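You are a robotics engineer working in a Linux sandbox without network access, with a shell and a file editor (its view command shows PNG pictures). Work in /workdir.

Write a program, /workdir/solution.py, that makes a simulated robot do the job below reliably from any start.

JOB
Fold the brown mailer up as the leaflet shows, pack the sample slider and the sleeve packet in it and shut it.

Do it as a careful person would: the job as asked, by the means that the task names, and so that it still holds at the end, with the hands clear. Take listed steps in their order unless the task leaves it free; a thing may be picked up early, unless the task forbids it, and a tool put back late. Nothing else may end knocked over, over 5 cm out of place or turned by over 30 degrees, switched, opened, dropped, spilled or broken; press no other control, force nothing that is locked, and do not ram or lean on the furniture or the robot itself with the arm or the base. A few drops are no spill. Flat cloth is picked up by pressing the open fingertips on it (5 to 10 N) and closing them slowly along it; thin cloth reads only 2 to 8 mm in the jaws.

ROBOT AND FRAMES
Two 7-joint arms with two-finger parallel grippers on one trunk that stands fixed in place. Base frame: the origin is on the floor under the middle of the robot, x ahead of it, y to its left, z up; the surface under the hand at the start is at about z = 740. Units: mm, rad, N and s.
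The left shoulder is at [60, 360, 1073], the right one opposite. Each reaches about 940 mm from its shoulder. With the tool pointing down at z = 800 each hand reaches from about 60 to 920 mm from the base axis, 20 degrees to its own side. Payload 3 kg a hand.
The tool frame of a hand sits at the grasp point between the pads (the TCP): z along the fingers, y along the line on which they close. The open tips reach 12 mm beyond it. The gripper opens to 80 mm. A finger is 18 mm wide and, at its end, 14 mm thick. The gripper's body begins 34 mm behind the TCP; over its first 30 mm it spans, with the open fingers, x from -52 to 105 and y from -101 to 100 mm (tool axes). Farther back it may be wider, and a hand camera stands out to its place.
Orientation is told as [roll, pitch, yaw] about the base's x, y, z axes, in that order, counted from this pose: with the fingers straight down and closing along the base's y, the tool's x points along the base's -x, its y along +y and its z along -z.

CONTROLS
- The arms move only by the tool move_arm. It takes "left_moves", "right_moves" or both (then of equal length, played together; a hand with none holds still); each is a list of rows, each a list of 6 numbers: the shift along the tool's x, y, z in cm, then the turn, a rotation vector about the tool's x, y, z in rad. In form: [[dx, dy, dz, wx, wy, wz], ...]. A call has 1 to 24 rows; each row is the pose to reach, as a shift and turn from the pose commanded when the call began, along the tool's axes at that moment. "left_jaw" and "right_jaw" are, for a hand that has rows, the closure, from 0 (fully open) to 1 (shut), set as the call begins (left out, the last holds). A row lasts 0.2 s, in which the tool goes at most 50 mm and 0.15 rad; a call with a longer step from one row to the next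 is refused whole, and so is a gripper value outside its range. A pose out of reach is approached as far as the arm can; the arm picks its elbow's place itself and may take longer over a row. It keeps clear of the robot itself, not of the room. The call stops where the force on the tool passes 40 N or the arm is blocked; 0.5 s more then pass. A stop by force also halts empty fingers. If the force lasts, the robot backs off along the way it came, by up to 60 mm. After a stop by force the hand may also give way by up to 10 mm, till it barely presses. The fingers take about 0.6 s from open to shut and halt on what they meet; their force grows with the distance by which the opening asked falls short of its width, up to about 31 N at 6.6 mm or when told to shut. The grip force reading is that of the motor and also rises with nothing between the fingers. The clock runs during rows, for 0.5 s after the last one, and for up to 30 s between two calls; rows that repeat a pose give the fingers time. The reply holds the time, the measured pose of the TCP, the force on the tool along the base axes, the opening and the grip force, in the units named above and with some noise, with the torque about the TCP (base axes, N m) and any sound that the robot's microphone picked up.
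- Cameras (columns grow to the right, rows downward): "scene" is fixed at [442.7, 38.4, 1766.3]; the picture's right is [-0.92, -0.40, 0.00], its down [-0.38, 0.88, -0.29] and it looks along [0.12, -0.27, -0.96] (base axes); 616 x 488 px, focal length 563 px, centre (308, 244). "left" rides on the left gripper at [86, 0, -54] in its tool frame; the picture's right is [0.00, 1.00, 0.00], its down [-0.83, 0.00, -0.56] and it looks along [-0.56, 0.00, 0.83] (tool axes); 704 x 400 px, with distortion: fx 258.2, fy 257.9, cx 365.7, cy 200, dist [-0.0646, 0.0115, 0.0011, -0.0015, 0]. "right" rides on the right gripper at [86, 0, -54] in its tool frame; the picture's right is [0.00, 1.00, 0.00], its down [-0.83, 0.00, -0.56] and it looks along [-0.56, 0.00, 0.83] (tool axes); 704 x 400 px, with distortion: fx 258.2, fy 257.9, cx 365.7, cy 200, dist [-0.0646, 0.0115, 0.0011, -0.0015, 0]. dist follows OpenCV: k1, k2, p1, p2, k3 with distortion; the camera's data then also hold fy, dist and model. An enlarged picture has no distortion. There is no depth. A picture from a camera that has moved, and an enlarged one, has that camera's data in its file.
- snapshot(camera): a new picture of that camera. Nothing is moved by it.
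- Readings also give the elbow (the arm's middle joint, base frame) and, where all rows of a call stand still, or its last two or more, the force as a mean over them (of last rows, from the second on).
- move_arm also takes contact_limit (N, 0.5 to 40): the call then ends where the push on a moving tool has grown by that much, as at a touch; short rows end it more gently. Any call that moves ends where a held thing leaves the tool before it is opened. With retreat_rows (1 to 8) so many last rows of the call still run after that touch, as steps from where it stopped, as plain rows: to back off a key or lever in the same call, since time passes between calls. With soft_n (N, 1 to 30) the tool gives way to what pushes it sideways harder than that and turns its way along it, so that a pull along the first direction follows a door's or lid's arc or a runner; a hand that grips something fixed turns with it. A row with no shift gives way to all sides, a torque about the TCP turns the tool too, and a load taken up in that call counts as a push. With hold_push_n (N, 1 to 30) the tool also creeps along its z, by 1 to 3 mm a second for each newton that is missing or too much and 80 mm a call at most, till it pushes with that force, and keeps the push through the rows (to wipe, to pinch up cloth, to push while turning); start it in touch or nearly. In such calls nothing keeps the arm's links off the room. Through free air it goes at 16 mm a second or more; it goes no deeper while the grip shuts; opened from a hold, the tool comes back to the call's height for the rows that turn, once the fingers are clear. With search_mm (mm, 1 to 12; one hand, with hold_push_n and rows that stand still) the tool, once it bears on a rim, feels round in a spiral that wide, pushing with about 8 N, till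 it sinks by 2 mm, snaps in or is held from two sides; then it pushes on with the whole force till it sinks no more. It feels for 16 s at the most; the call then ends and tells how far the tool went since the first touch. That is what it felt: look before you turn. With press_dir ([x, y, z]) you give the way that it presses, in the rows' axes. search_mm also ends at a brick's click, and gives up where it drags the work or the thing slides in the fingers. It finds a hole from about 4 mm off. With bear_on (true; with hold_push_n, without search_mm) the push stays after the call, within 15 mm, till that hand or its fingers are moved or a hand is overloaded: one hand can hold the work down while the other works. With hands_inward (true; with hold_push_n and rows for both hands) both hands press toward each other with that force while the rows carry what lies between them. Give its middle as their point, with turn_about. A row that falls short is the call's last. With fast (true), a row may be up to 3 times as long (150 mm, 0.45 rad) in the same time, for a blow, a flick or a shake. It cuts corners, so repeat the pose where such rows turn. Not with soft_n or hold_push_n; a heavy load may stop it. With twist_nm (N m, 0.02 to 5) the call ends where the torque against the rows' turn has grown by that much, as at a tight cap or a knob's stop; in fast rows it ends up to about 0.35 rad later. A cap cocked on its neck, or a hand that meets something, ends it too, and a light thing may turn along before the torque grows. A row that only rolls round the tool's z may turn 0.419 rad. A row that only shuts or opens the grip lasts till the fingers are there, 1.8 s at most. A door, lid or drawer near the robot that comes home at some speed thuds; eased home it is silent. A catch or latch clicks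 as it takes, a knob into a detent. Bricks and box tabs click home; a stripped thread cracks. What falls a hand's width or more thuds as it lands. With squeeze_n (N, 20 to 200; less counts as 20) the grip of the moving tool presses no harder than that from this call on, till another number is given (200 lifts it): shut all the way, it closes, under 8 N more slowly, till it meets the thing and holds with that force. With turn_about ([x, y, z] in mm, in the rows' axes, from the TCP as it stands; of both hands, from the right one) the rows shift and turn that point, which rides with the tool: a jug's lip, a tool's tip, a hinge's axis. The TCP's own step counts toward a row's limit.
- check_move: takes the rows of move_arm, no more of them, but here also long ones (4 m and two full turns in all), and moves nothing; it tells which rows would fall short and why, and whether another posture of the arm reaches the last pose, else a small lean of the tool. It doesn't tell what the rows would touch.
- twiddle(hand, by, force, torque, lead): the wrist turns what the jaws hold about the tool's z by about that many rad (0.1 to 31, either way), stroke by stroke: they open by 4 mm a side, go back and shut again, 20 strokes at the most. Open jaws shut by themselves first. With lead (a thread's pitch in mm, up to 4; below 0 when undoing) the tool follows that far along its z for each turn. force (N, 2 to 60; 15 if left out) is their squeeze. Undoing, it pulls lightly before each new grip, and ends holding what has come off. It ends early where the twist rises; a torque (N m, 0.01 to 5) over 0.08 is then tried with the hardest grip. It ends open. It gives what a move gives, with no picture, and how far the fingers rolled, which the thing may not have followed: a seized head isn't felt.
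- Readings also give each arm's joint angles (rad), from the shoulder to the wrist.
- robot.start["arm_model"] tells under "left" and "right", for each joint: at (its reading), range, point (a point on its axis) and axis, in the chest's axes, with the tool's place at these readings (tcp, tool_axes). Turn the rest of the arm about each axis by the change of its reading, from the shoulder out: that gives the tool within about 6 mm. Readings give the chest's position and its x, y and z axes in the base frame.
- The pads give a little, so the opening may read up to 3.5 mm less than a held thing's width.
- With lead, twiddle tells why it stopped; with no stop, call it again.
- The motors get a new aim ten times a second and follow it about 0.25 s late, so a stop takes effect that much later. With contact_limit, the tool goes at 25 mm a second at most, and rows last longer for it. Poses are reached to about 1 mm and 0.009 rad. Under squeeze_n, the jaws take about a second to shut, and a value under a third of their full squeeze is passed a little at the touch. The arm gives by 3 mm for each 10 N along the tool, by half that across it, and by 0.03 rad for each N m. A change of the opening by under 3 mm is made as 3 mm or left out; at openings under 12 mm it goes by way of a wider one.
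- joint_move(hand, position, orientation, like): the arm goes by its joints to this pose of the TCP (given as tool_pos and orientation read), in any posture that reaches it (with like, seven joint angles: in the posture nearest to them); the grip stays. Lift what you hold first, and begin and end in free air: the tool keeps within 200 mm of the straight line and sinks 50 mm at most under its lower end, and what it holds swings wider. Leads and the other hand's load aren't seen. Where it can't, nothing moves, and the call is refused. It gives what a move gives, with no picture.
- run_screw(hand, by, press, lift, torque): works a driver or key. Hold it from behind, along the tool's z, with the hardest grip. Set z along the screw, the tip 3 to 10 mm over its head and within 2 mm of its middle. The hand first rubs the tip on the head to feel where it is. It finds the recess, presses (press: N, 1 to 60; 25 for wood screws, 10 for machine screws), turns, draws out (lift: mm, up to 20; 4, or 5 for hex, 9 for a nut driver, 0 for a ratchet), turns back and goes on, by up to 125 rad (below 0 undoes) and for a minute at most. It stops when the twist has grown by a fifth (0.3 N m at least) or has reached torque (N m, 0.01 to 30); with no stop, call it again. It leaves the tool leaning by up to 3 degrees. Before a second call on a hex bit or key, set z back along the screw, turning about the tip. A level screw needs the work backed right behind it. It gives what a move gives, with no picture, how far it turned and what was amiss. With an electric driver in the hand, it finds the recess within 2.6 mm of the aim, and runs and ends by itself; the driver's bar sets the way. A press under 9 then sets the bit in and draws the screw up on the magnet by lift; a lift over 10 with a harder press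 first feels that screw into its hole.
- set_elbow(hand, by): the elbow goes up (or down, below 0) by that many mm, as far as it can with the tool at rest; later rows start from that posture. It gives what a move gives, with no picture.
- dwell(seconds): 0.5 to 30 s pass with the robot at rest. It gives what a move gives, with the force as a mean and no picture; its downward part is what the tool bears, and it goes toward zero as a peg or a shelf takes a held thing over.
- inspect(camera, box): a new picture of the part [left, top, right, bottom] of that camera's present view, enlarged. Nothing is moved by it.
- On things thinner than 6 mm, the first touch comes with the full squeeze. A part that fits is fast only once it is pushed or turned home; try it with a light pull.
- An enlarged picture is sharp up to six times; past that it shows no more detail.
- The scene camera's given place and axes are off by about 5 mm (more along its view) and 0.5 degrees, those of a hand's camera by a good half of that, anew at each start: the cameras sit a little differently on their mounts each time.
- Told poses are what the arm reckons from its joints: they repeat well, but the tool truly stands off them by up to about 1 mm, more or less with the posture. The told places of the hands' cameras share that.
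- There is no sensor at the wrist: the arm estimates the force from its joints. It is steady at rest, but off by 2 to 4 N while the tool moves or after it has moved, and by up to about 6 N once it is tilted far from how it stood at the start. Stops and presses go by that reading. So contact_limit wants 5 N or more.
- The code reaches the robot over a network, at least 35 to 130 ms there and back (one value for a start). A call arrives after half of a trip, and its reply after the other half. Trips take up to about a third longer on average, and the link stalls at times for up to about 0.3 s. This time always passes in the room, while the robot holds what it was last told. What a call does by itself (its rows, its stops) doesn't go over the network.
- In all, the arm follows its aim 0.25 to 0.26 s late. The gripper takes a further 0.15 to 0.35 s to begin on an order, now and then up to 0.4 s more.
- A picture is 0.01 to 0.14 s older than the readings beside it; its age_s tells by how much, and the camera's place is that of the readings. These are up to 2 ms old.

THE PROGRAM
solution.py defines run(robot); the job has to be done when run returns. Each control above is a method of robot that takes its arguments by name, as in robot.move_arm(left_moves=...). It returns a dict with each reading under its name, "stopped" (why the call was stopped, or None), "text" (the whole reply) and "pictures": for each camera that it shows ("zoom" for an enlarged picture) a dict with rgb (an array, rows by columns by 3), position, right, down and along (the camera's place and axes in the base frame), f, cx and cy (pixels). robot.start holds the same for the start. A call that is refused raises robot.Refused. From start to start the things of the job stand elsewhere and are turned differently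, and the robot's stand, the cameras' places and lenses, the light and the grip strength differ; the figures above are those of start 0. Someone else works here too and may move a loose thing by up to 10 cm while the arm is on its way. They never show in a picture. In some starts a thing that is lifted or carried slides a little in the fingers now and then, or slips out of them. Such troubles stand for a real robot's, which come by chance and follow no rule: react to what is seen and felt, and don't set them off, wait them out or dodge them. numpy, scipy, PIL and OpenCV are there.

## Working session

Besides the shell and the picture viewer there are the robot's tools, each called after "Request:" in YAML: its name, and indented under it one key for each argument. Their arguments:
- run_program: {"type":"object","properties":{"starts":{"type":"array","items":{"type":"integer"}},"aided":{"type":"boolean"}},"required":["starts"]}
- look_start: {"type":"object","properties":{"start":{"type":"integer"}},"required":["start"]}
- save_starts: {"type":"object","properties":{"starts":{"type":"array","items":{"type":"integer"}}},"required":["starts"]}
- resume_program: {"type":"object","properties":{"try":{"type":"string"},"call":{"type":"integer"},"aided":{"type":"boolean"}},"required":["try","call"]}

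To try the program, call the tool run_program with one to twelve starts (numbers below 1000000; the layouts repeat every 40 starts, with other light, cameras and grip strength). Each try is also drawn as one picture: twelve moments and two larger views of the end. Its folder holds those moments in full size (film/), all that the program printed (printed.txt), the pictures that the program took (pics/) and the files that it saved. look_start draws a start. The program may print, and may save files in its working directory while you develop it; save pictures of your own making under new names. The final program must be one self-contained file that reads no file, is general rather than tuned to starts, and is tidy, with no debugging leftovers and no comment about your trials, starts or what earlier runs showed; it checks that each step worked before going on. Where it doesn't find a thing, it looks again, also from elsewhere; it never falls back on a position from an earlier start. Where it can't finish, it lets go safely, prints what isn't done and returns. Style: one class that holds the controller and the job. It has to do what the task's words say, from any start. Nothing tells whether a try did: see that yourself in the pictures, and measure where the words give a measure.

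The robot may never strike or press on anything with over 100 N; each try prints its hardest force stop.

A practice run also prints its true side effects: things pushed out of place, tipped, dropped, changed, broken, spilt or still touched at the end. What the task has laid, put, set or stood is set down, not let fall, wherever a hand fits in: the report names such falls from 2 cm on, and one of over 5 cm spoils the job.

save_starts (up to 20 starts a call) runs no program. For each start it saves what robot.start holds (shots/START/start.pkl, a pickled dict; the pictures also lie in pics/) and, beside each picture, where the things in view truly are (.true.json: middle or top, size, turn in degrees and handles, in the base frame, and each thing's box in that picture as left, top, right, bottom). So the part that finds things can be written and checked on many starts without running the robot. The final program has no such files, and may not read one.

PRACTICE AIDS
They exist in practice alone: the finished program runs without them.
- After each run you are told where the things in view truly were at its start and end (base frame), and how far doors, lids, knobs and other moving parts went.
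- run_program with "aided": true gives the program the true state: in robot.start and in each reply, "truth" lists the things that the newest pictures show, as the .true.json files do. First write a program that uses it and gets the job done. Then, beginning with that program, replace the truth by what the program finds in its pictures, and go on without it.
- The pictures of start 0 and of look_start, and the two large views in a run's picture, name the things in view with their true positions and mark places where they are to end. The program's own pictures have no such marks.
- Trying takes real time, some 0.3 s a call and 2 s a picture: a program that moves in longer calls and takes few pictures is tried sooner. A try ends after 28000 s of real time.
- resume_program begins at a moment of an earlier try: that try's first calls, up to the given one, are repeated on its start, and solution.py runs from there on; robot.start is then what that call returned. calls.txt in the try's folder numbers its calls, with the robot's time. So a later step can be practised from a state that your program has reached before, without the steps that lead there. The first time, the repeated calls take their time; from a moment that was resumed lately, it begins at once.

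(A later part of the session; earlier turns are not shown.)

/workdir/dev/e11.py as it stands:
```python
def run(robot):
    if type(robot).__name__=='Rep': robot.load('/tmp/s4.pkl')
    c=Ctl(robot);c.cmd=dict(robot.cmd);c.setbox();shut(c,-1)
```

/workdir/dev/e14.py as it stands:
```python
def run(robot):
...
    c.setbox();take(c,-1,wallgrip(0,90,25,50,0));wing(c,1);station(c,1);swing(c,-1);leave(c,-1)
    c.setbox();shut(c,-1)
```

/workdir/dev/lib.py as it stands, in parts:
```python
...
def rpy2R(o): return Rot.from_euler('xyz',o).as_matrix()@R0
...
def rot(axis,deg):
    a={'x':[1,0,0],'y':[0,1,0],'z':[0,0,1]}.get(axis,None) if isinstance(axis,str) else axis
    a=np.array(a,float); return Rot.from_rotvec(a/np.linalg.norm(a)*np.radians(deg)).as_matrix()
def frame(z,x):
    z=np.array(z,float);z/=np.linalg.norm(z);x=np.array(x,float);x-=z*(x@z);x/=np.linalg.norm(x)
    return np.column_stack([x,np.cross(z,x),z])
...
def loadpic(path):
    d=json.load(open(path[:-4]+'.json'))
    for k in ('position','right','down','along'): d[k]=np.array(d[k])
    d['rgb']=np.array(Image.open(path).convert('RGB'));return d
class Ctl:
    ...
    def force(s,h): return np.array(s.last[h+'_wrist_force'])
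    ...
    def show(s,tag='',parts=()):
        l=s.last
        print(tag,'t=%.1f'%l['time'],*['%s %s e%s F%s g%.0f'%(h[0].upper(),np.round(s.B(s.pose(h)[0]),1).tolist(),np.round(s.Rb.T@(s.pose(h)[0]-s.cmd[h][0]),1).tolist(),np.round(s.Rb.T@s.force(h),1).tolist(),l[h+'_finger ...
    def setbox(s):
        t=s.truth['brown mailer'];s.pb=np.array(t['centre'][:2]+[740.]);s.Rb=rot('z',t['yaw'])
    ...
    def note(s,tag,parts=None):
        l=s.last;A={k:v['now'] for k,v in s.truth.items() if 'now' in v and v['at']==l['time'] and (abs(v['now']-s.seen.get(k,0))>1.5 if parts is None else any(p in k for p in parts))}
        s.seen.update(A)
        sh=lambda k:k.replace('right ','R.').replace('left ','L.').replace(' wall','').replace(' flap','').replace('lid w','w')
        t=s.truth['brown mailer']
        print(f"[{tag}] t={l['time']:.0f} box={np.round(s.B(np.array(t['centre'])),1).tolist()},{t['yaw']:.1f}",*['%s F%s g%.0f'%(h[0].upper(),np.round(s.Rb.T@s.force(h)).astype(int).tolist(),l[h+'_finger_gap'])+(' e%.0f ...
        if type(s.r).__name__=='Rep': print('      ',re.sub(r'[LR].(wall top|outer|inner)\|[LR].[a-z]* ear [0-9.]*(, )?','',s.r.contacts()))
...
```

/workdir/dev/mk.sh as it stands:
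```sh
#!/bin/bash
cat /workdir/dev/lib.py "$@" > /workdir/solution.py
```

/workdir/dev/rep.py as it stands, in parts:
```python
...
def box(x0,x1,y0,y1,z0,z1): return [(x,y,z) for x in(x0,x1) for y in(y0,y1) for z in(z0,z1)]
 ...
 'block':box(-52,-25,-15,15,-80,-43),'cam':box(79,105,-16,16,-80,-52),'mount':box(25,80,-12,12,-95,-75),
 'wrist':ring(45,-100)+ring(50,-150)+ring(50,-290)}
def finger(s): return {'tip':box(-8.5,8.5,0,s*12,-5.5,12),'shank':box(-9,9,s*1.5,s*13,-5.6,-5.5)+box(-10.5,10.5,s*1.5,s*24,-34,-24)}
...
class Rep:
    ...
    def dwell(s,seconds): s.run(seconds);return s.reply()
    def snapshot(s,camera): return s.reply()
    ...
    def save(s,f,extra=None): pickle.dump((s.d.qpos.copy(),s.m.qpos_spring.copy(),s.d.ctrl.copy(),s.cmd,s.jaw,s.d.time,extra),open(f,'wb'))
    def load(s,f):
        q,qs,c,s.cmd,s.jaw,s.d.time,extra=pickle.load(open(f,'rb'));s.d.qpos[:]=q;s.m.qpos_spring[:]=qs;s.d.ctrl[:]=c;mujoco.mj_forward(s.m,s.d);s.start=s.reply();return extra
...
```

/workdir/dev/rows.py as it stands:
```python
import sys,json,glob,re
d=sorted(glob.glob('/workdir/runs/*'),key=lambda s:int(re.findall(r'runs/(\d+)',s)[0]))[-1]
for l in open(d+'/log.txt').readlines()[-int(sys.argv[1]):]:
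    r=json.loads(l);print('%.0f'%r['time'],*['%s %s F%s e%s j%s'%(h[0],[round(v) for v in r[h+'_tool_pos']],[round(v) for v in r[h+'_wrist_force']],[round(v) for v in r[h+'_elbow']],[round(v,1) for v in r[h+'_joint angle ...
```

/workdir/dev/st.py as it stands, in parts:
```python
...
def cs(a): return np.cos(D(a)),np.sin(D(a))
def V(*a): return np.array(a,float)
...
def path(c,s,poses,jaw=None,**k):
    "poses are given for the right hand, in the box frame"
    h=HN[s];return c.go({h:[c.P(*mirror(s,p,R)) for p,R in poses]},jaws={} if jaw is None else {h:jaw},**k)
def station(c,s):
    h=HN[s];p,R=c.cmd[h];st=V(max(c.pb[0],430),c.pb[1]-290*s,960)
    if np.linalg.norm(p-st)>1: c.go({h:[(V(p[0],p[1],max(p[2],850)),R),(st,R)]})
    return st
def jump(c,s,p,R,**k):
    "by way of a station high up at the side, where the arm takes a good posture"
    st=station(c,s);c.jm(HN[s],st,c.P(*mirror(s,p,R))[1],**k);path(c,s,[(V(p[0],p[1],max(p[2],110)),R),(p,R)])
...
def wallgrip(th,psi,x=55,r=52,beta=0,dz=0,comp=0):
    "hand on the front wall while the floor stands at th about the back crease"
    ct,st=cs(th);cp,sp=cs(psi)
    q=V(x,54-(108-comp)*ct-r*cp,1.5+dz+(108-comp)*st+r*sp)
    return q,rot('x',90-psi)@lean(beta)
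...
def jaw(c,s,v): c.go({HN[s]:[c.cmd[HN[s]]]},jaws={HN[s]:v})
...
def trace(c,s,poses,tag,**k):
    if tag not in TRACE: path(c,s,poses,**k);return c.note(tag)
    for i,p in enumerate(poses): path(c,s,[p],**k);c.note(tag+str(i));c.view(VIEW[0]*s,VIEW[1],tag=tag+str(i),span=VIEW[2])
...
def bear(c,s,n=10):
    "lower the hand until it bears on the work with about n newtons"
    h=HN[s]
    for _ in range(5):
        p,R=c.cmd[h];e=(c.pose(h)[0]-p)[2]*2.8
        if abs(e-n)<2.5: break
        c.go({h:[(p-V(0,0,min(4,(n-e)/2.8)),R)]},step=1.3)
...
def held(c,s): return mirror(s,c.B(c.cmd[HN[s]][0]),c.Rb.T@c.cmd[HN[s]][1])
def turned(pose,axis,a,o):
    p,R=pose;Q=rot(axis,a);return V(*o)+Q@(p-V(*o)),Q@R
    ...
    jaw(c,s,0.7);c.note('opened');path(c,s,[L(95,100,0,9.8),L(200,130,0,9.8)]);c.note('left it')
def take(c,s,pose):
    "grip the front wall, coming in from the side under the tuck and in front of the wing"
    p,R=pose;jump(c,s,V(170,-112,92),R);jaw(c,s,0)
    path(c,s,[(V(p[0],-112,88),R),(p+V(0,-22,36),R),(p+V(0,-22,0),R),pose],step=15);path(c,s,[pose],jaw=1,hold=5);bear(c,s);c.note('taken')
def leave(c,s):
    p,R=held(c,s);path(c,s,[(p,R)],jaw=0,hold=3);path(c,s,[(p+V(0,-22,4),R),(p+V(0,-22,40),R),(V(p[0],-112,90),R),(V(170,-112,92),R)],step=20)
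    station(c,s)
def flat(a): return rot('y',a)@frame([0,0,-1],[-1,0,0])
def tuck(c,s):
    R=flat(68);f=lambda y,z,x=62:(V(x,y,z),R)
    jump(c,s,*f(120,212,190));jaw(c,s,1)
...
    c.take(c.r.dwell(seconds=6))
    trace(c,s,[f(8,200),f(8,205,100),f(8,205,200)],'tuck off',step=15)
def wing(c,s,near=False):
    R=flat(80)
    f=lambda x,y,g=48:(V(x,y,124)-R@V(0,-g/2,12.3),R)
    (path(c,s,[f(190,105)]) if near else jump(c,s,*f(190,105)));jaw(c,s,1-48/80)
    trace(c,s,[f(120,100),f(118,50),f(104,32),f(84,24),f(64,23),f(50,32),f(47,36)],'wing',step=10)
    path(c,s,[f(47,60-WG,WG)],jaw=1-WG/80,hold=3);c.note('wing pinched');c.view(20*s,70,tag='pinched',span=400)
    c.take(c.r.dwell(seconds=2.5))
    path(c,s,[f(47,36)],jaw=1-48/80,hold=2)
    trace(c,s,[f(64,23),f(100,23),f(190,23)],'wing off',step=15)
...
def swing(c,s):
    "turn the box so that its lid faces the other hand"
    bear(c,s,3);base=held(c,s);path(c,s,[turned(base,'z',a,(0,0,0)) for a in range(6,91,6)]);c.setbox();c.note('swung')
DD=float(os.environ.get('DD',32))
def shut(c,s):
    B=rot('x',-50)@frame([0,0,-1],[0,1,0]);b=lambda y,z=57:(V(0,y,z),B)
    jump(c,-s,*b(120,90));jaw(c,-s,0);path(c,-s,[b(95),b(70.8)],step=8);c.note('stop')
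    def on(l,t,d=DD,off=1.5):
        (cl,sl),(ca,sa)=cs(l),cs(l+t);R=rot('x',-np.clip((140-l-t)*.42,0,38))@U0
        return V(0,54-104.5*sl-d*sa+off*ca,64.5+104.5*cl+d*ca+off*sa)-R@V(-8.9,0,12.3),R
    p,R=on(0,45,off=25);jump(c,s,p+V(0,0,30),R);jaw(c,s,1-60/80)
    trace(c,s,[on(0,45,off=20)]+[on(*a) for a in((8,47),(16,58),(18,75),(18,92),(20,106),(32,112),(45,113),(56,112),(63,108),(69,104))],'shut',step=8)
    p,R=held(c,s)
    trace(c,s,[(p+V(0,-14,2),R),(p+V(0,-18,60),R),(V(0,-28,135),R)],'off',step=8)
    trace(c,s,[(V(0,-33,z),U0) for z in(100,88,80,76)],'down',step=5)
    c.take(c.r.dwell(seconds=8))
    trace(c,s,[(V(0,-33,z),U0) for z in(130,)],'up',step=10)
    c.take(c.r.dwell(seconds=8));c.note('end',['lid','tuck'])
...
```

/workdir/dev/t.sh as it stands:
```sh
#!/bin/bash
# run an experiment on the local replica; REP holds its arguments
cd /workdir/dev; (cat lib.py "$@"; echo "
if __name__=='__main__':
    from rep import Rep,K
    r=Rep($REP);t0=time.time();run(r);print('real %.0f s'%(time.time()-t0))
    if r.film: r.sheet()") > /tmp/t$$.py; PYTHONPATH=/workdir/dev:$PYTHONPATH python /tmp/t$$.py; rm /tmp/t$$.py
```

```bash
cd /workdir/dev; sed -i "s/(20,106),(32,112),(45,113),(56,112),(63,108),(69,104))/(20,107),(32,116),(45,119),(55,119),(62,117),(68,112),(71,107))/; s/'DD',32/'DD',30/" st.py; for R in "k=K*1.1,mu=0.45,pad=0.8" "k=K*1.3,mu=0.3,pad=0.5" "k=K*0.8,mu=0.6,pad=1.2"; do echo $R; REP=$R TRACE="shut" ./t.sh st.py e11.py | grep '^\[' | cut -c1-150 | tail -10; done; ./mk.sh st.py e14.py
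```

```text
k=K*1.1,mu=0.45,pad=0.8
[shut6] t=381 box=[0.0, -0.3, 2.1],-178.9 L F[0, -3, 4] g60 R F[0, 2, 0] g80 lid=31 tuck=110
[shut7] t=382 box=[0.0, -0.3, 2.2],-178.9 L F[0, -3, 3] g60 R F[0, 2, 0] g80 lid=44 tuck=112
[shut8] t=383 box=[0.0, 0.8, 1.5],-178.9 L F[0, -3, 2] g60 R F[0, 2, 0] g80 lid=52
[shut9] t=384 box=[0.0, 0.8, 1.5],-178.9 L F[0, -3, 2] g60 R F[0, 2, 0] g80 lid=59
[shut10] t=385 box=[0.0, 0.9, 1.5],-178.9 L F[0, -3, 1] g60 R F[0, 2, 0] g80 lid=65 tuck=107 R.wall top=76 L.wall top=77
[shut11] t=386 box=[0.0, 0.9, 1.5],-178.9 L F[0, -2, 1] g60 R F[0, 1, 0] g80 lid=68 tuck=103
[off] t=389 box=[0.0, 0.4, 1.5],-178.9 L F[0, 0, 0] g60 R F[0, 0, 0] g80 front=87 tuck=101
[down] t=393 box=[-0.1, 1.3, 1.5],-178.9 L F[0, -1, 2] g60 R F[0, 1, 0] g80 lid=91 tuck=89 R.wall top=81 L.wall top=81
[up] t=402 box=[-0.0, 1.1, 1.5],-178.9 L F[0, 0, 0] g60 R F[0, 0, 0] g80 
[end] t=410 box=[-0.0, 1.1, 1.5],-178.9 L F[0, 0, 0] g60 R F[0, 0, 0] g80 lid=91 tuck=89 R.wing=90 L.wing=90
k=K*1.3,mu=0.3,pad=0.5
[shut6] t=381 box=[-0.0, 0.5, 1.5],-178.9 L F[0, -1, 2] g60 R F[0, 0, 0] g80 back=90 lid=52
[shut7] t=382 box=[-0.0, 1.0, 1.5],-178.9 L F[0, -1, 2] g60 R F[0, 0, 0] g80 lid=63 R.wall top=76 L.wall top=77
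[shut8] t=383 box=[-0.0, 1.2, 1.5],-178.9 L F[0, 0, 1] g60 R F[0, 0, 0] g80 lid=72
[shut9] t=384 box=[-0.0, 1.2, 2.1],-178.9 L F[0, 0, 1] g60 R F[0, 0, 0] g80 lid=79 R.wall top=81 L.wall top=81
[shut10] t=385 box=[-0.0, 1.0, 4.1],-178.9 L F[0, 0, 1] g60 R F[0, 0, 0] g80 lid=84
[shut11] t=386 box=[-0.0, 0.8, 6.1],-178.9 L F[0, 1, 6] g60 R F[0, 0, 0] g80 lid=86 tuck=46
[off] t=389 box=[-0.0, 1.0, 1.5],-178.9 L F[0, -1, 1] g60 R F[0, 0, 0] g80 lid=56 tuck=48
[down] t=393 box=[-0.0, 2.2, 1.5],-178.9 L F[0, -1, 13] g60 R F[0, 1, 0] g80 lid=87 tuck=38
[up] t=402 box=[0.0, 2.1, 1.9],-178.9 L F[0, 0, 0] g60 R F[0, 0, 0] g80 lid=59
[end] t=410 box=[0.0, 2.1, 1.9],-178.9 L F[0, 0, 0] g60 R F[0, 0, 0] g80 lid=59 tuck=38 R.wing=90 L.wing=90
k=K*0.8,mu=0.6,pad=1.2
[shut6] t=381 box=[-0.0, -0.1, 1.6],-178.9 L F[0, -2, 2] g60 R F[0, 1, 0] g80 lid=28 tuck=111
[shut7] t=382 box=[-0.0, -0.1, 1.6],-178.9 L F[0, -2, 2] g60 R F[0, 1, 0] g80 lid=40 tuck=113
[shut8] t=383 box=[-0.0, 0.3, 1.5],-178.9 L F[0, -2, 1] g60 R F[0, 1, 0] g80 lid=50
[shut9] t=384 box=[-0.0, 0.3, 1.5],-178.9 L F[0, -2, 1] g60 R F[0, 1, 0] g80 lid=57
[shut10] t=385 box=[-0.0, 0.3, 1.5],-178.9 L F[0, -2, 1] g60 R F[0, 1, 0] g80 lid=63 tuck=108 L.wall top=76
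[shut11] t=386 box=[-0.0, 0.3, 1.5],-178.9 L F[0, -2, 1] g60 R F[0, 1, 0] g80 lid=66 tuck=105 R.wall top=77
[off] t=389 box=[-0.0, 0.2, 1.5],-178.9 L F[0, 0, 0] g60 R F[0, 0, 0] g80 front=87 tuck=101
[down] t=393 box=[0.0, 0.5, 1.5],-178.9 L F[0, -1, 1] g60 R F[0, 1, 0] g80 lid=92 tuck=88 R.wall top=81 L.wall top=81
[up] t=402 box=[0.0, 0.4, 1.5],-178.9 L F[0, 0, 0] g60 R F[0, 0, 0] g80 
[end] t=410 box=[0.0, 0.4, 1.5],-178.9 L F[0, 0, 0] g60 R F[0, 0, 0] g80 lid=92 tuck=88 R.wing=90 L.wing=90
```

Request:
resume_program:
  try: "runs/042_start6"
  call: 181
  aided: true

```text
start 6: the program crashed; ended at 399 s after 11 calls; force stops 1, the hardest at 44 N; side effects: sample box front is still touched; sample box flap is still touched; picture: runs/044_start6/film.png
truly, at the start (base frame, mm): brown mailer middle [496.0, 14.0, 741.0], turned 90.0 degrees; sample slider middle [631.0, 370.0, 749.0], turned -123.0 degrees; brown mailer inside top [492.0, 14.0, 743.0], turned 90.0 degrees; sleeve packet middle [674.0, -159.0, 749.0], turned -146.0 degrees; brown mailer left front ear middle [580.0, -100.0, 741.0], turned to -0.0 degrees (shut 90.0, open 0.0); brown mailer left wall top middle [496.0, -146.0, 741.0], turned to 0.0 degrees (shut 90.0, open 0.0); brown mailer left inner wall middle [496.0, -180.0, 741.0], turned to 0.0 degrees (shut 90.0, open 0.0); brown mailer left outer wall middle [496.0, -111.0, 741.0], turned to -0.0 degrees (shut 90.0, open 0.0); brown mailer front wall middle [581.0, 14.0, 741.0], turned to 0.0 degrees (shut 90.0, open 0.0); brown mailer left back ear middle [412.0, -100.0, 741.0], turned to 0.0 degrees (shut 90.0, open 0.0); brown mailer right inner wall middle [496.0, 208.0, 741.0], turned to 0.0 degrees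 (shut 90.0, open 0.0); brown mailer right wall top middle [496.0, 174.0, 741.0], turned to 0.0 degrees (shut 90.0, open 0.0); brown mailer right front ear middle [580.0, 128.0, 741.0], turned to -0.0 degrees (shut 90.0, open 0.0); brown mailer right outer wall middle [496.0, 139.0, 741.0], turned to -0.0 degrees (shut 90.0, open 0.0); brown mailer back wall middle [410.0, 14.0, 741.0], turned to -0.0 degrees (shut 90.0, open 0.0); brown mailer right back ear middle [412.0, 128.0, 741.0], turned to -0.0 degrees (shut 90.0, open 0.0)
truly, at the end (base frame, mm): brown mailer middle [416.0, 0.0, 744.0], turned -87.0 degrees; sample slider middle [631.0, 370.0, 749.0], turned -123.0 degrees; brown mailer inside top [420.0, 0.0, 745.0], turned -87.0 degrees; sleeve packet middle [674.0, -159.0, 749.0], turned -146.0 degrees; brown mailer right inner wall middle [420.0, -86.0, 777.0], turned to 98.8 degrees (shut 90.0, open 0.0); brown mailer right wall top middle [419.0, -90.0, 807.0], turned to 80.4 degrees (shut 90.0, open 0.0); brown mailer right outer wall middle [420.0, -93.0, 775.0], turned to 89.5 degrees (shut 90.0, open 0.0); brown mailer tuck flap middle [435.0, 1.0, 930.0], turned to 46.3 degrees (shut 90.0, open 0.0); brown mailer front wall middle [361.0, -3.0, 773.0], turned to 90.7 degrees (shut 90.0, open 0.0); brown mailer right back ear middle [450.0, -88.0, 775.0], turned to 89.5 degrees (shut 90.0, open 0.0); brown mailer left lid wing middle [457.0, 108.0, 861.0], turned to -0.1 degrees (shut 90.0, open 0.0); brown mailer lid middle [463.0, 3.0, 861.0], turned to 3.6 degrees (shut 90.0, open 0.0); brown mailer back wall middle [469.0, 3.0, 777.0], turned to 90.0 degrees (shut 90.0, open 0.0); brown mailer right lid wing middle [469.0, -102.0, 861.0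], turned to -1.2 degrees (shut 90.0, open 0.0); brown mailer left wall top middle [409.0, 90.0, 807.0], turned to 81.1 degrees (shut 90.0, open 0.0); brown mailer left inner wall middle [410.0, 86.0, 776.0], turned to 98.1 degrees (shut 90.0, open 0.0)
truly, parts that move: brown mailer left front ear turns from 90 (shut) to 0 (open) degrees: -0 at the start, -0 to 89.5 on the way, 89.5 at the end; brown mailer left wall top turns from 90 (shut) to 0 (open) degrees: 0 at the start, 0 to 81.1 on the way, 81.1 at the end; brown mailer left inner wall turns from 90 (shut) to 0 (open) degrees: 0 at the start, 0 to 98.2 on the way, 98.1 at the end; brown mailer left outer wall turns from 90 (shut) to 0 (open) degrees: -0 at the start, -0 to 89.6 on the way, 89.6 at the end; brown mailer front wall turns from 90 (shut) to 0 (open) degrees: 0 at the start, 0 to 90.7 on the way, 90.7 at the end; brown mailer left back ear turns from 90 (shut) to 0 (open) degrees: 0 at the start, 0 to 89.5 on the way, 89.5 at the end; brown mailer right inner wall turns from 90 (shut) to 0 (open) degrees: 0 at the start, 0 to 98.9 on the way, 98.8 at the end; brown mailer right wall top turns from 90 (shut) to 0 (open) degrees: 0 at the start, 0 to 80.4 on the way, 80.4 at the end
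[taken] t=387 box=[-1.0, 0.0, 1.0],-90.0 L F[0, 0, 0] g24 e413 R F[3, 1, 10] g3 e-196 L.wall top=81 R.wall top=80 L.outer=90 R.outer=90 L.inner=98 R.inner=99 R.back ear=90 L.front ear=90 front=90 back=89
  NOTE ['stopped in row 5 (left hand): at 44 N ']
Traceback (most recent call last):
  File "solution.py", line 321, in run
    c=Ctl(robot);c.setbox();take(c,1,wallgrip(0,90,66,50,15));tuck(c,-1);wing(c,-1,True);station(c,-1);leave(c,1)
                                                              ~~~~^^^^^^
  File "solution.py", line 231, in tuck
    trace(c,s,[f(120,212),f(65,214),f(40,211),f(22,202),f(12,190),f(8,180),f(8,174)],'tuck',step=10)
    ~~~~~^^^^^^^^^^^^^^^^^^^^^^^^^^^^^^^^^^^^^^^^^^^^^^^^^^^^^^^^^^^^^^^^^^^^^^^^^^^^^^^^^^^^^^^^^^^
  File "solution.py", line 149, in trace
    if tag not in TRACE: path(c,s,poses,**k);return c.note(tag)
                         ~~~~^^^^^^^^^^^^^^^
  File "solution.py", line 104, in path
    h=HN[s];return c.go({h:[c.P(*mirror(s,p,R)) for p,R in poses]},jaws={} if jaw is None else {h:jaw},**k)
                   ~~~~^^^^^^^^^^^^^^^^^^^^^^^^^^^^^^^^^^^^^^^^^^^^^^^^^^^^^^^^^^^^^^^^^^^^^^^^^^^^^^^^^^^^
  File "solution.py", line 65, in go
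    if r['stopped'] and s.strict: raise RuntimeError('stopped')
                                  ^^^^^^^^^^^^^^^^^^^^^^^^^^^^^
RuntimeError: stopped
```

```bash
cd /workdir; python dev/rows.py 4 left right; tail -6 runs/044_start6/calls.txt; cat > dev/e15.py <<'E'
def run(robot):
    c=Ctl(robot);c.setbox();R=flat(68);f=lambda y,z,x=62:(V(x,y,z),R)
    path(c,-1,[f(120,212),f(65,214),f(40,211)],step=15)
    for q in((30,207),(22,202),(17,196),(12,190),(10,185),(8,181)):
        path(c,-1,[f(*q)],step=4);c.note(str(q),['lid','tuck']);c.show()
        if np.linalg.norm(c.force('left'))>12: break
    for k in('scene','left','right'): robot.snapshot(camera=k)
E
dev/mk.sh dev/st.py dev/e15.py
```

```text
391 l [544, 187, 952] F[-2, 2, 2] e[207, 376, 1364] j[-0.3, 0.2, 0.3, 2.3, 1.3, 1.2, 0.7] r [371, -69, 791] F[0, -2, 8] e[137, -196, 1345] j[1.3, 0.3, -0.5, 2.6, 1.4, 0.3, -2.0]
392 l [544, 187, 952] F[-2, 2, 2] e[207, 376, 1364] j[-0.3, 0.2, 0.3, 2.3, 1.3, 1.2, 0.7] r [371, -69, 791] F[0, -2, 9] e[137, -196, 1345] j[1.3, 0.3, -0.5, 2.6, 1.4, 0.3, -2.0]
398 l [455, 61, 949] F[10, 4, 13] e[162, 334, 1382] j[-0.2, 0.1, 0.5, 2.5, 1.7, 1.0, 0.6] r [368, -69, 791] F[-5, -2, 7] e[136, -196, 1345] j[1.3, 0.3, -0.4, 2.6, 1.4, 0.3, -2.0]
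399 l [447, 63, 944] F[5, 2, 12] e[160, 333, 1383] j[-0.2, 0.1, 0.5, 2.6, 1.7, 1.0, 0.5] r [365, -70, 789] F[-3, -2, -1] e[135, -195, 1345] j[1.3, 0.3, -0.4, 2.6, 1.4, 0.3, -2.1]
187 386.9 s move_arm
188 389.6 s joint_move
189 391.2 s move_arm
190 392.2 s move_arm
191 397.6 s move_arm
192 399.1 s move_arm
```

Request:
resume_program:
  try: "runs/044_start6"
  call: 190
  aided: true

```text
start 6: the program ran to its end; ended at 397 s after 5 calls; force stops 0; side effects: sample box front is still touched; sample box flap is still touched; sample box lid is still touched; picture: runs/045_start6/film.png
truly, at the start (base frame, mm): brown mailer middle [496.0, 14.0, 741.0], turned 90.0 degrees; sample slider middle [631.0, 370.0, 749.0], turned -123.0 degrees; brown mailer inside top [492.0, 14.0, 743.0], turned 90.0 degrees; sleeve packet middle [674.0, -159.0, 749.0], turned -146.0 degrees; brown mailer left front ear middle [580.0, -100.0, 741.0], turned to -0.0 degrees (shut 90.0, open 0.0); brown mailer left wall top middle [496.0, -146.0, 741.0], turned to 0.0 degrees (shut 90.0, open 0.0); brown mailer left inner wall middle [496.0, -180.0, 741.0], turned to 0.0 degrees (shut 90.0, open 0.0); brown mailer left outer wall middle [496.0, -111.0, 741.0], turned to -0.0 degrees (shut 90.0, open 0.0); brown mailer front wall middle [581.0, 14.0, 741.0], turned to 0.0 degrees (shut 90.0, open 0.0); brown mailer left back ear middle [412.0, -100.0, 741.0], turned to 0.0 degrees (shut 90.0, open 0.0); brown mailer right inner wall middle [496.0, 208.0, 741.0], turned to 0.0 degrees (shut 90.0, open 0.0); brown mailer right wall top middle [496.0, 174.0, 741.0], turned to 0.0 degrees (shut 90.0, open 0.0); brown mailer right front ear middle [580.0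, 128.0, 741.0], turned to -0.0 degrees (shut 90.0, open 0.0); brown mailer right outer wall middle [496.0, 139.0, 741.0], turned to -0.0 degrees (shut 90.0, open 0.0); brown mailer back wall middle [410.0, 14.0, 741.0], turned to -0.0 degrees (shut 90.0, open 0.0); brown mailer right back ear middle [412.0, 128.0, 741.0], turned to -0.0 degrees (shut 90.0, open 0.0)
truly, at the end (base frame, mm): brown mailer middle [423.0, -1.0, 743.0], turned -89.0 degrees; sample slider middle [631.0, 370.0, 749.0], turned -123.0 degrees; brown mailer inside top [426.0, -1.0, 744.0], turned -89.0 degrees; sleeve packet middle [674.0, -159.0, 749.0], turned -146.0 degrees; brown mailer right inner wall middle [424.0, -87.0, 776.0], turned to 98.9 degrees (shut 90.0, open 0.0); brown mailer right wall top middle [423.0, -91.0, 806.0], turned to 80.4 degrees (shut 90.0, open 0.0); brown mailer right outer wall middle [424.0, -94.0, 774.0], turned to 89.6 degrees (shut 90.0, open 0.0); brown mailer tuck flap middle [445.0, 0.0, 935.0], turned to 17.4 degrees (shut 90.0, open 0.0); brown mailer front wall middle [368.0, -2.0, 773.0], turned to 89.9 degrees (shut 90.0, open 0.0); brown mailer left lid wing middle [464.0, 106.0, 859.0], turned to -0.1 degrees (shut 90.0, open 0.0); brown mailer lid middle [467.0, 0.0, 858.0], turned to 8.7 degrees (shut 90.0, open 0.0); brown mailer right lid wing middle [470.0, -105.0, 859.0], turned to -1.2 degrees (shut 90.0, open 0.0); brown mailer back wall middle [476.0, 1.0, 775.0], turned to 89.7 degrees (shut 90.0, open 0.0); brown mailer left wall top middle [419.0, 89.0, 806.0], turned to 81.1 degrees (shut 90.0, open 0.0); brown mailer left front ear middle [390.0, 89.0, 772.0], turned to 89.5 degrees (shut 90.0, open 0.0); brown mailer left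 inner wall middle [420.0, 86.0, 776.0], turned to 98.2 degrees (shut 90.0, open 0.0)
truly, parts that move: brown mailer left front ear turns from 90 (shut) to 0 (open) degrees: -0 at the start, -0 to 89.5 on the way, 89.5 at the end; brown mailer left wall top turns from 90 (shut) to 0 (open) degrees: 0 at the start, 0 to 81.1 on the way, 81.1 at the end; brown mailer left inner wall turns from 90 (shut) to 0 (open) degrees: 0 at the start, 0 to 98.2 on the way, 98.2 at the end; brown mailer left outer wall turns from 90 (shut) to 0 (open) degrees: -0 at the start, -0 to 89.6 on the way, 89.6 at the end; brown mailer front wall turns from 90 (shut) to 0 (open) degrees: 0 at the start, 0 to 90.3 on the way, 89.9 at the end; brown mailer left back ear turns from 90 (shut) to 0 (open) degrees: 0 at the start, 0 to 89.5 on the way, 89.5 at the end; brown mailer right inner wall turns from 90 (shut) to 0 (open) degrees: 0 at the start, 0 to 98.9 on the way, 98.9 at the end; brown mailer right wall top turns from 90 (shut) to 0 (open) degrees: 0 at the start, 0 to 80.4 on the way, 80.4 at the end
[(30, 207)] t=397 box=[-1.0, -1.0, 3.0],-89.0 L F[-3, 8, 10] g0 e334 R F[3, -3, 7] g3 e-196 R.wing=-1 L.wing=-0 lid=9 tuck=17
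 t=397.0 L [-63.7, 33.4, 210.1] e[-1.7, 3.4, 3.1] F[-2.9, 8.1, 9.9] g0 R [66.6, -55.3, 51.1] e[-0.1, -2.1, 0.0] F[2.7, -3.4, 7.4] g3 {}
```

```bash
cd /workdir; ls runs/045_start6/pics; python - <<'E'
from PIL import Image
import glob
f=sorted(glob.glob('runs/045_start6/pics/*.png'))[-3:]
im=[Image.open(x) for x in f];print(f,[i.size for i in im])
o=Image.new('RGB',(1408,900))
for i,x in zip(im,f):
    if 'scene' in x: o.paste(i,(0,400));o.paste(i.crop((250,200,450,400)).resize((500,500),Image.LANCZOS),(704,400))
    else: o.paste(i,(0 if 'left' in x else 704,0))
o.save('/tmp/a.png')
E
```

```text
241_scene.json
241_scene.png
242_left.json
242_left.png
243_right.json
243_right.png
['runs/045_start6/pics/241_scene.png', 'runs/045_start6/pics/242_left.png', 'runs/045_start6/pics/243_right.png'] [(616, 488), (704, 400), (704, 400)]
```

View /tmp/a.png

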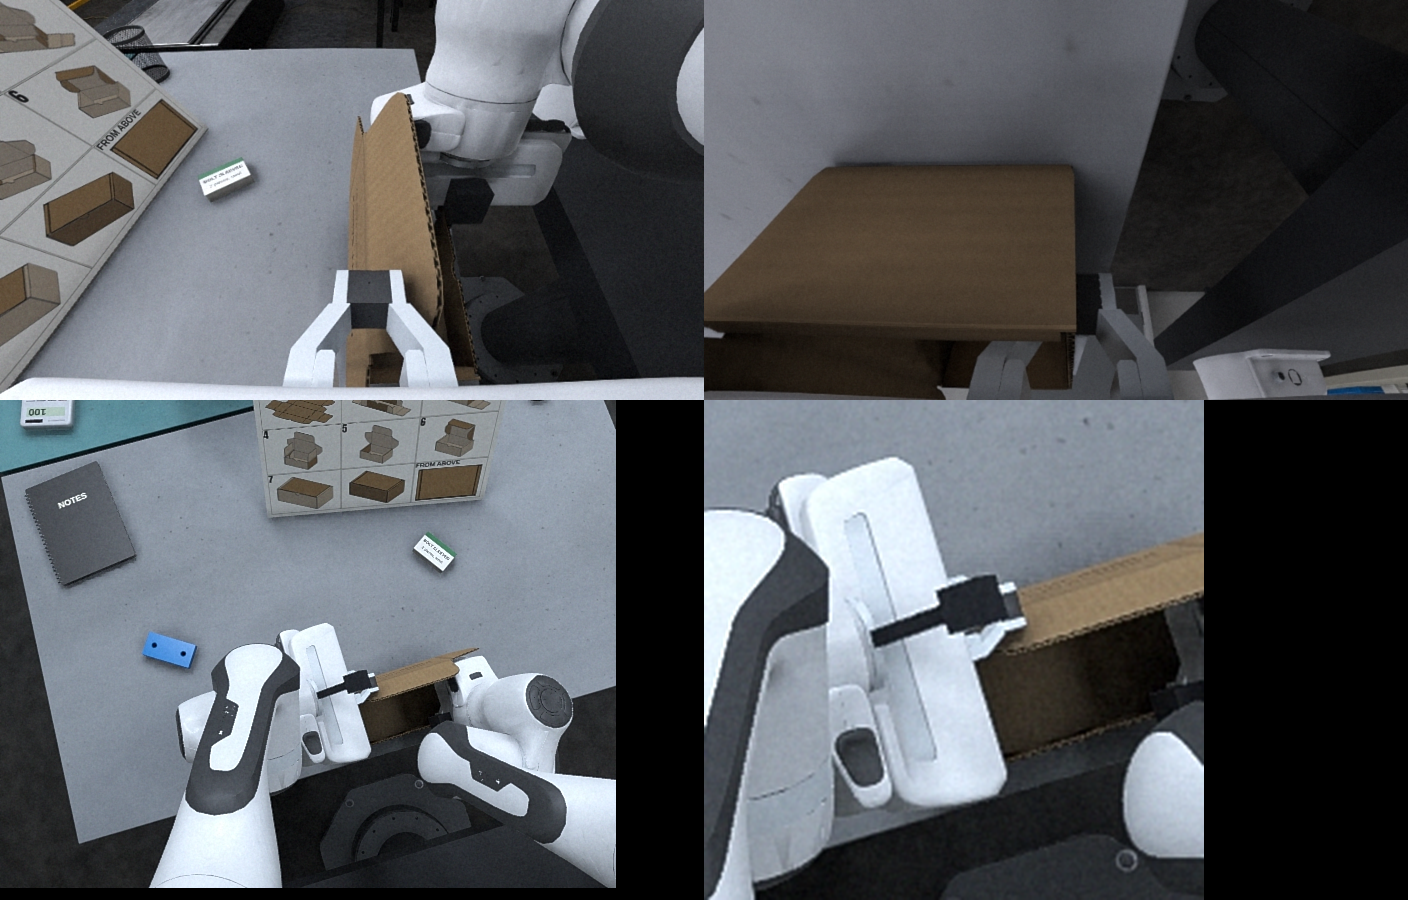

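```bash
cd /workdir; cat > /tmp/m.py <<'E'
exec(open('dev/lib.py').read())
def ray(p,u,v):
    if p.get('dist') is not None:
        x,y=cv2.undistortPoints(np.array([[[u,v]]],float),np.array([[p['f'],0,p['cx']],[0,p['fy'],p['cy']],[0,0,1]]),np.array(p['dist']))[0,0]
    else: x,y=(u-p['cx'])/p['f'],(v-p['cy'])/p['f']
    return p['along']+x*p['right']+y*p['down']
l=json.loads(open('runs/045_start6/log.txt').readlines()[-1])
T={h:(np.array(l[h+'_tool_pos']),rpy2R(l[h+'_orientation'])) for h in('left','right')}
p=loadpic('runs/045_start6/pics/242_left.png');t,R=T['right']
for uv in((372,108),(380,97),(430,92),(420,150),(440,150),(380,130),(430,80),(535,90)):
    o=R.T@(p['position']-t);d=R.T@ray(p,*uv)
    print(uv,[np.round(o+d*(x-o[0])/d[0]).tolist() for x in(-25,0)])
p=loadpic('runs/045_start6/pics/241_scene.png');t,R=T['left']
for uv in((840,690),(865,690),(885,805),(860,805),(780,480),(820,478),(895,458),(1005,790)):
    u,v=250+(uv[0]-704)*.4,200+(uv[1]-400)*.4
    o=R.T@(p['position']-t);d=R.T@ray(p,u,v)
    print(uv,[np.round(o+d*(x-o[0])/d[0]).tolist() for x in(25,)])
E
python /tmp/m.py; python -c "
from PIL import Image
Image.open('runs/045_start6/pics/242_left.png').crop((330,20,610,240)).resize((1120,880),Image.LANCZOS).save('/tmp/a.png')"
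```

```text
(372, 108) [[-25.0, -87.0, -139.0], [0.0, -85.0, -129.0]]
(380, 97) [[-25.0, -81.0, -147.0], [0.0, -79.0, -138.0]]
(430, 92) [[-25.0, -47.0, -151.0], [0.0, -40.0, -143.0]]
(420, 150) [[-25.0, -47.0, -105.0], [-0.0, -40.0, -90.0]]
(440, 150) [[-25.0, -31.0, -105.0], [0.0, -22.0, -90.0]]
(380, 130) [[-25.0, -80.0, -122.0], [0.0, -78.0, -110.0]]
(430, 80) [[-25.0, -48.0, -159.0], [0.0, -41.0, -152.0]]
(535, 90) [[-25.0, 29.0, -155.0], [0.0, 46.0, -147.0]]
(840, 690) [[25.0, 19.0, -122.0]]
(865, 690) [[25.0, 22.0, -108.0]]
(885, 805) [[25.0, 83.0, -116.0]]
(860, 805) [[25.0, 80.0, -130.0]]
(780, 480) [[25.0, -101.0, -122.0]]
(820, 478) [[25.0, -97.0, -98.0]]
(895, 458) [[25.0, -100.0, -50.0]]
(1005, 790) [[25.0, 96.0, -45.0]]
```

View /tmp/a.png

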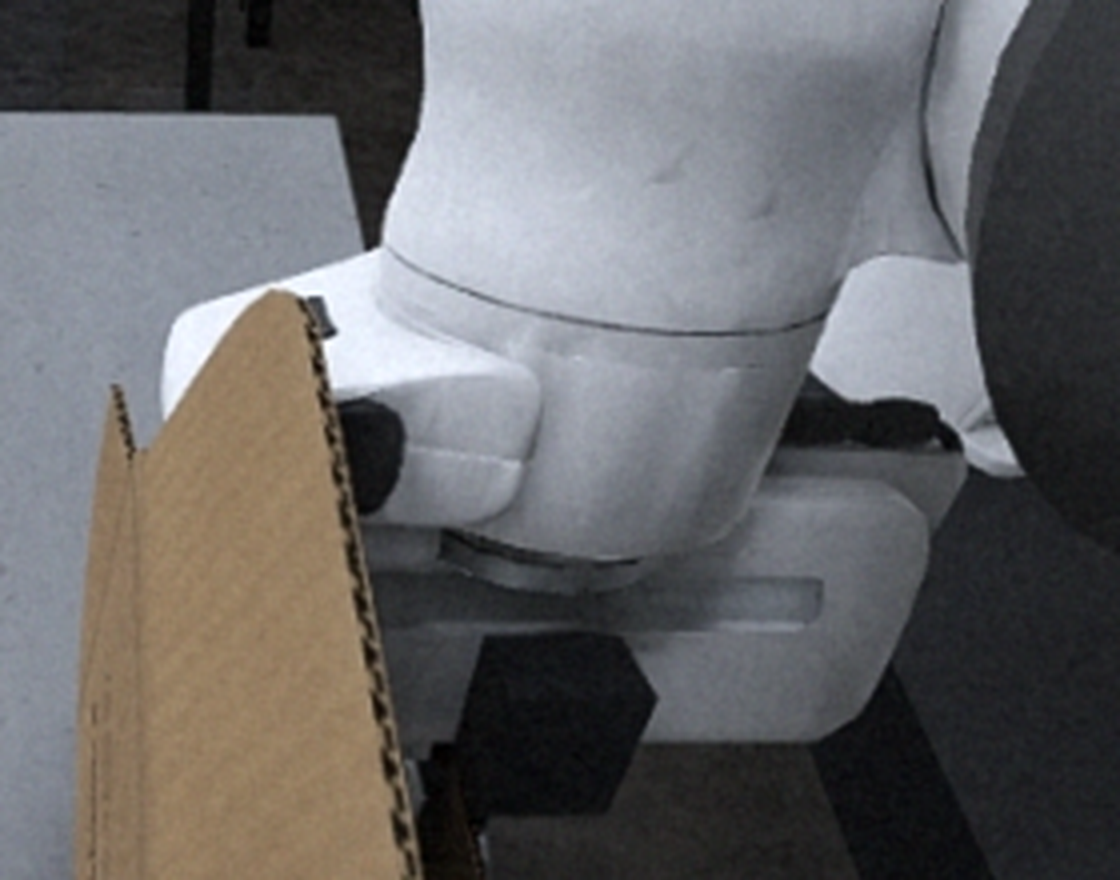

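```bash
cd /workdir/dev; python - <<'E'
s=open('rep.py').read()
s=s.replace(" 'wrist':ring"," 'handle':box(-32,32,-88,-30,-150,-105),'plug':box(-22,25,30,85,-130,-100),\n 'wrist':ring")
open('rep.py','w').write(s)
s=open('st.py').read()
a=s.index('def take(c,s,pose):');b=s.index('def wing(c,s')
s=s[:a]+'''def take(c,s,pose):
    "grip the front wall, coming in from the side in front of the wing"
    p,R=pose;jump(c,s,V(170,-112,95),R);jaw(c,s,0)
    path(c,s,[(V(p[0],-112,92),R),(p+V(0,-22,38),R),(p+V(0,-22,0),R),pose],step=20);path(c,s,[pose],jaw=1,hold=5);bear(c,s);c.note('taken')
def leave(c,s):
    p,R=held(c,s);path(c,s,[(p,R)],jaw=0,hold=3);path(c,s,[(p+V(0,-22,4),R),(p+V(0,-22,42),R),(V(p[0],-112,95),R)],step=20)
def flat(a): return rot('y',a)@frame([0,0,-1],[-1,0,0])
def tuck(c,s):
    def on(l,t,d=52,off=0):
        (cl,sl),(ca,sa)=cs(l),cs(l+t)
        return V(0,54-104.5*sl-d*sa+off*ca,64.5+104.5*cl+d*ca+off*sa),rot('x',l+t)@flat(0)
    jump(c,s,*on(0,0,110));jaw(c,s,0);path(c,s,[on(0,0)],step=15);path(c,s,[on(0,0)],jaw=1,hold=5);c.note('tuck pinched')
    trace(c,s,[on(-min(6,t/5),t) for t in range(7,92,7)],'tuck')
    c.take(c.r.dwell(seconds=9))
    trace(c,s,[on(-4,t) for t in range(85,50,-8)],'tuck back');jaw(c,s,0.4)
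    trace(c,s,[on(-4,53,110)],'tuck off',step=15)
def stop(c,s):
    B=rot('x',-50)@frame([0,0,-1],[0,1,0]);b=lambda y,z=57:(V(0,y,z),B)
    jump(c,s,*b(120,90));jaw(c,s,0);path(c,s,[b(95),b(70.8)],step=8);c.note('stop')
'''+s[b:]
s=s.replace("""    B=rot('x',-50)@frame([0,0,-1],[0,1,0]);b=lambda y,z=57:(V(0,y,z),B)
    jump(c,-s,*b(120,90));jaw(c,-s,0);path(c,-s,[b(95),b(70.8)],step=8);c.note('stop')
""","")
s=s.replace("""base=held(c,s);path(c,s,[turned(base,'z',a,(0,0,0)) for a in range(6,91,6)])""","""base=held(c,s);dx=max(0,490-c.pb[0]);path(c,s,[(turned(base,'z',a,(0,0,0))[0]+V(0,dx*a/90,0),turned(base,'z',a,(0,0,0))[1]) for a in range(6,91,6)])""")
open('st.py','w').write(s)
E
cat > e10.py <<'E'
def run(robot):
    if type(robot).__name__=='Rep': robot.load('/tmp/s3.pkl');robot.start=robot.dwell(2)
    c=Ctl(robot)
    if type(robot).__name__=='Rep': c.cmd=dict(robot.cmd)
    c.setbox();take(c,1,wallgrip(0,90,30,50,0));wing(c,-1);station(c,-1);leave(c,1);station(c,1)
    c.setbox();take(c,-1,wallgrip(0,90,30,50,0));wing(c,1);station(c,1);swing(c,-1);leave(c,-1)
    c.setbox();stop(c,1);tuck(c,-1);shut(c,-1)
E
TRACE="tuck" VIEW="(0,5,450)" REP="k=K*1.1,mu=0.45,pad=0.8" ./t.sh st.py e10.py | cut -c1-220; ./mk.sh st.py e10.py
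```

```text
[taken] t=275 box=[-0.0, 0.2, 1.5],-88.8 L F[0, 0, 0] g24 R F[0, 0, 10] g3 front=90 back=89 lid=-3 R.front ear=90 R.back ear=90 R.outer=89 R.wall top=75 R.inner=99 R.wing=-7 L.front ear=90 L.back ear=90 L.outer=90 L.wall
       
[wing] t=286 box=[0.6, 1.0, 1.5],-89.2 L F[-3, -1, 1] g48 R F[0, 1, 10] g3 L.wing=141
       L.shanka|L.lid wing 0.6, L.tipa|L.lid wing 4.3, R.palm|lid 2.0
[wing pinched] t=288 box=[0.6, 1.0, 1.5],-89.2 L F[-1, 0, 1] g18 R F[1, 1, 10] g3 L.wing=158
       L.tipa|L.lid wing 3.5, L.tipb|lid 4.4
[wing off] t=294 box=[0.6, 1.0, 1.5],-89.2 L F[0, 0, 0] g48 R F[1, 1, 10] g3 lid=-5 L.wing=91
       L.tipb|lid 3.4, L.tipa|L.lid wing 3.3, 
[taken] t=312 box=[0.0, 0.0, 1.5],-89.3 L F[0, 0, 10] g3 R F[0, 0, 0] g80 
       
[wing] t=322 box=[-0.6, 0.7, 1.5],-88.8 L F[0, 1, 10] g3 R F[3, -1, 1] g48 lid=-4 R.wing=141
       R.shankb|R.lid wing 0.7, R.tipb|R.lid wing 4.7, L.palm|lid 2.0
[wing pinched] t=324 box=[-0.6, 0.7, 1.5],-88.8 L F[-1, 1, 10] g3 R F[1, 0, 1] g18 R.wing=158
       R.tipb|R.lid wing 4.3, R.tipa|lid 5.5
[wing off] t=330 box=[-0.6, 0.7, 1.5],-88.8 L F[-1, 1, 10] g3 R F[0, 0, 0] g48 lid=-5 R.wing=91
       R.tipa|lid 3.5, R.tipb|R.lid wing 3.3, 
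[swung] t=336 box=[0.0, 0.0, 1.5],-179.0 L F[1, -1, 3] g3 R F[0, 0, 0] g48 lid=-3
       
[stop] t=345 box=[-0.0, -0.3, 1.5],-179.0 L F[0, 0, 0] g80 R F[0, 0, 0] g80 
       
[tuck pinched] t=355 box=[-0.0, -0.6, 2.1],-179.0 L F[0, 0, 0] g3 R F[0, 0, 0] g80 lid=0
       L.shanka|tuck flap 28.3
[tuck0] t=355 box=[-0.0, 1.6, 3.5],-179.0 L F[0, 0, 0] g1 R F[0, 0, 0] g80 lid=-2 tuck=6
       R.tipa|back 1.5, L.shanka|tuck flap 26.2
[tuck1] t=356 box=[-0.0, 0.7, 2.7],-179.0 L F[0, 0, -1] g-0 R F[0, 0, 0] g80 tuck=12
       R.tipa|back 1.9, R.tipb|back 1.9, L.shankb|tuck flap 25.3, L.shanka|tuck flap 24.1
[tuck2] t=357 box=[-0.1, -0.7, 1.9],-179.0 L F[0, -1, -1] g0 R F[0, 1, 0] g80 tuck=20
       L.shanka|tuck flap 21.2, R.tipa|back 3.7, R.tipb|back 1.9
[tuck3] t=357 box=[0.0, 0.0, 2.0],-179.0 L F[0, -1, -1] g1 R F[0, 1, 0] g80 tuck=27
       R.tipb|back 1.1, R.tipa|back 1.2
[tuck4] t=358 box=[-0.0, -0.3, 2.2],-179.0 L F[0, -1, -1] g0 R F[0, 1, 0] g80 lid=-4 tuck=33
       R.tipa|back 2.6, R.tipb|back 2.6
[tuck5] t=359 box=[-0.2, 0.8, 3.0],-179.0 L F[0, -1, 0] g0 R F[0, 1, 0] g80 tuck=40
       L.shanka|tuck flap 13.0, R.tipa|back 3.4, R.tipb|back 3.5
[tuck6] t=360 box=[-0.2, 2.0, 4.4],-179.0 L F[0, -1, -1] g0 R F[0, 1, 0] g80 tuck=46
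       R.tipa|back 3.2, R.tipb|back 3.3, 
[tuck7] t=360 box=[-0.0, 2.2, 5.4],-179.0 L F[0, -1, 0] g-0 R F[0, 1, 0] g80 lid=-2 tuck=50
       R.tipa|back 3.7, R.tipb|back 3.6, L.shanka|tuck flap 16.1
[tuck8] t=361 box=[-0.0, 2.2, 5.6],-179.0 L F[0, -1, 0] g0 R F[0, 1, 0] g80 tuck=55
       R.tipa|back 5.1, R.tipb|back 3.1, 
[tuck9] t=362 box=[-0.2, 3.2, 6.0],-179.0 L F[0, -1, -1] g-0 R F[0, 1, 0] g80 lid=1 tuck=60
       R.tipa|back 3.5, R.tipb|back 3.7, L.shanka|tuck flap 18.3, L.shankb|tuck flap 28.6
[tuck10] t=362 box=[-0.0, 3.5, 5.2],-179.0 L F[0, -1, 0] g-0 R F[0, 1, 0] g80 lid=3 tuck=65
       R.tipa|back 2.0, R.tipb|back 5.9
[tuck11] t=363 box=[0.0, 3.2, 4.8],-179.0 L F[0, -1, 0] g-0 R F[0, 1, 0] g80 lid=6 tuck=68
       L.shanka|tuck flap 31.3, R.tipa|back 3.1, R.tipb|back 3.2, L.shankb|tuck flap 32.7, 
[tuck12] t=364 box=[0.0, 2.8, 3.6],-179.0 L F[0, -1, 1] g3 R F[0, 1, -1] g80 lid=9 tuck=74
       R.tipa|back 0.8, R.tipb|back 0.8, L.palm|tuck flap 22.9, 
[tuck back] t=375 box=[0.0, 4.4, 15.4],-179.0 L F[0, 0, -1] g3 R F[0, 0, 0] g80 lid=2 tuck=42
       R.tipa|back 0.6, R.tipb|back 0.6, L.palm|tuck flap 10.0, 
[tuck off] t=377 box=[0.0, -0.3, 1.5],-179.0 L F[0, 0, 0] g48 R F[0, 0, 0] g80 tuck=40
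       L.palm|tuck flap 3.4, 
[shut] t=391 box=[0.0, 1.8, 1.5],-179.0 L F[0, -3, 2] g60 R F[0, 3, 0] g80 lid=76 tuck=100 R.wall top=81 L.wall top=78
       L.tipa|tuck flap 3.9, L.tipb|tuck flap 3.9, R.tipa|back 2.8, R.tipb|back 2.8, R.inner|R.lid wing 0.2, L.inner|L.lid wing 0.2, front|tuck flap 1.4
[off] t=395 box=[0.0, 0.9, 1.5],-179.0 L F[0, 0, 0] g60 R F[0, 0, 0] g80 front=88
       front|tuck flap 1.6, R.tipa|back 1.3, R.tipb|back 1.2, L.tipb|tuck flap 1.2, L.inner|L.lid wing 0.2, 
[down] t=398 box=[0.1, 1.3, 1.5],-179.0 L F[0, -1, 2] g60 R F[0, 1, 0] g80 lid=91 tuck=89 L.wall top=81
       front|tuck flap 2.6, R.tipb|back 1.2, R.tipa|back 1.2, L.tipa|lid 1.0, L.tipb|lid 1.0, 
[up] t=408 box=[0.1, 1.1, 1.5],-179.0 L F[0, 0, 0] g60 R F[0, 0, 0] g80 back=90
       front|tuck flap 1.4, R.tipa|back 0.3, R.tipb|back 0.5, L.tipa|lid 0.9, L.tipb|lid 0.9, 
[end] t=416 box=[0.1, 1.1, 1.5],-179.0 L F[0, 0, 0] g60 R F[0, 0, 0] g80 lid=91 tuck=89 R.wing=90 L.wing=90
       front|tuck flap 1.3, R.tipb|back 0.2
real 19 s
```

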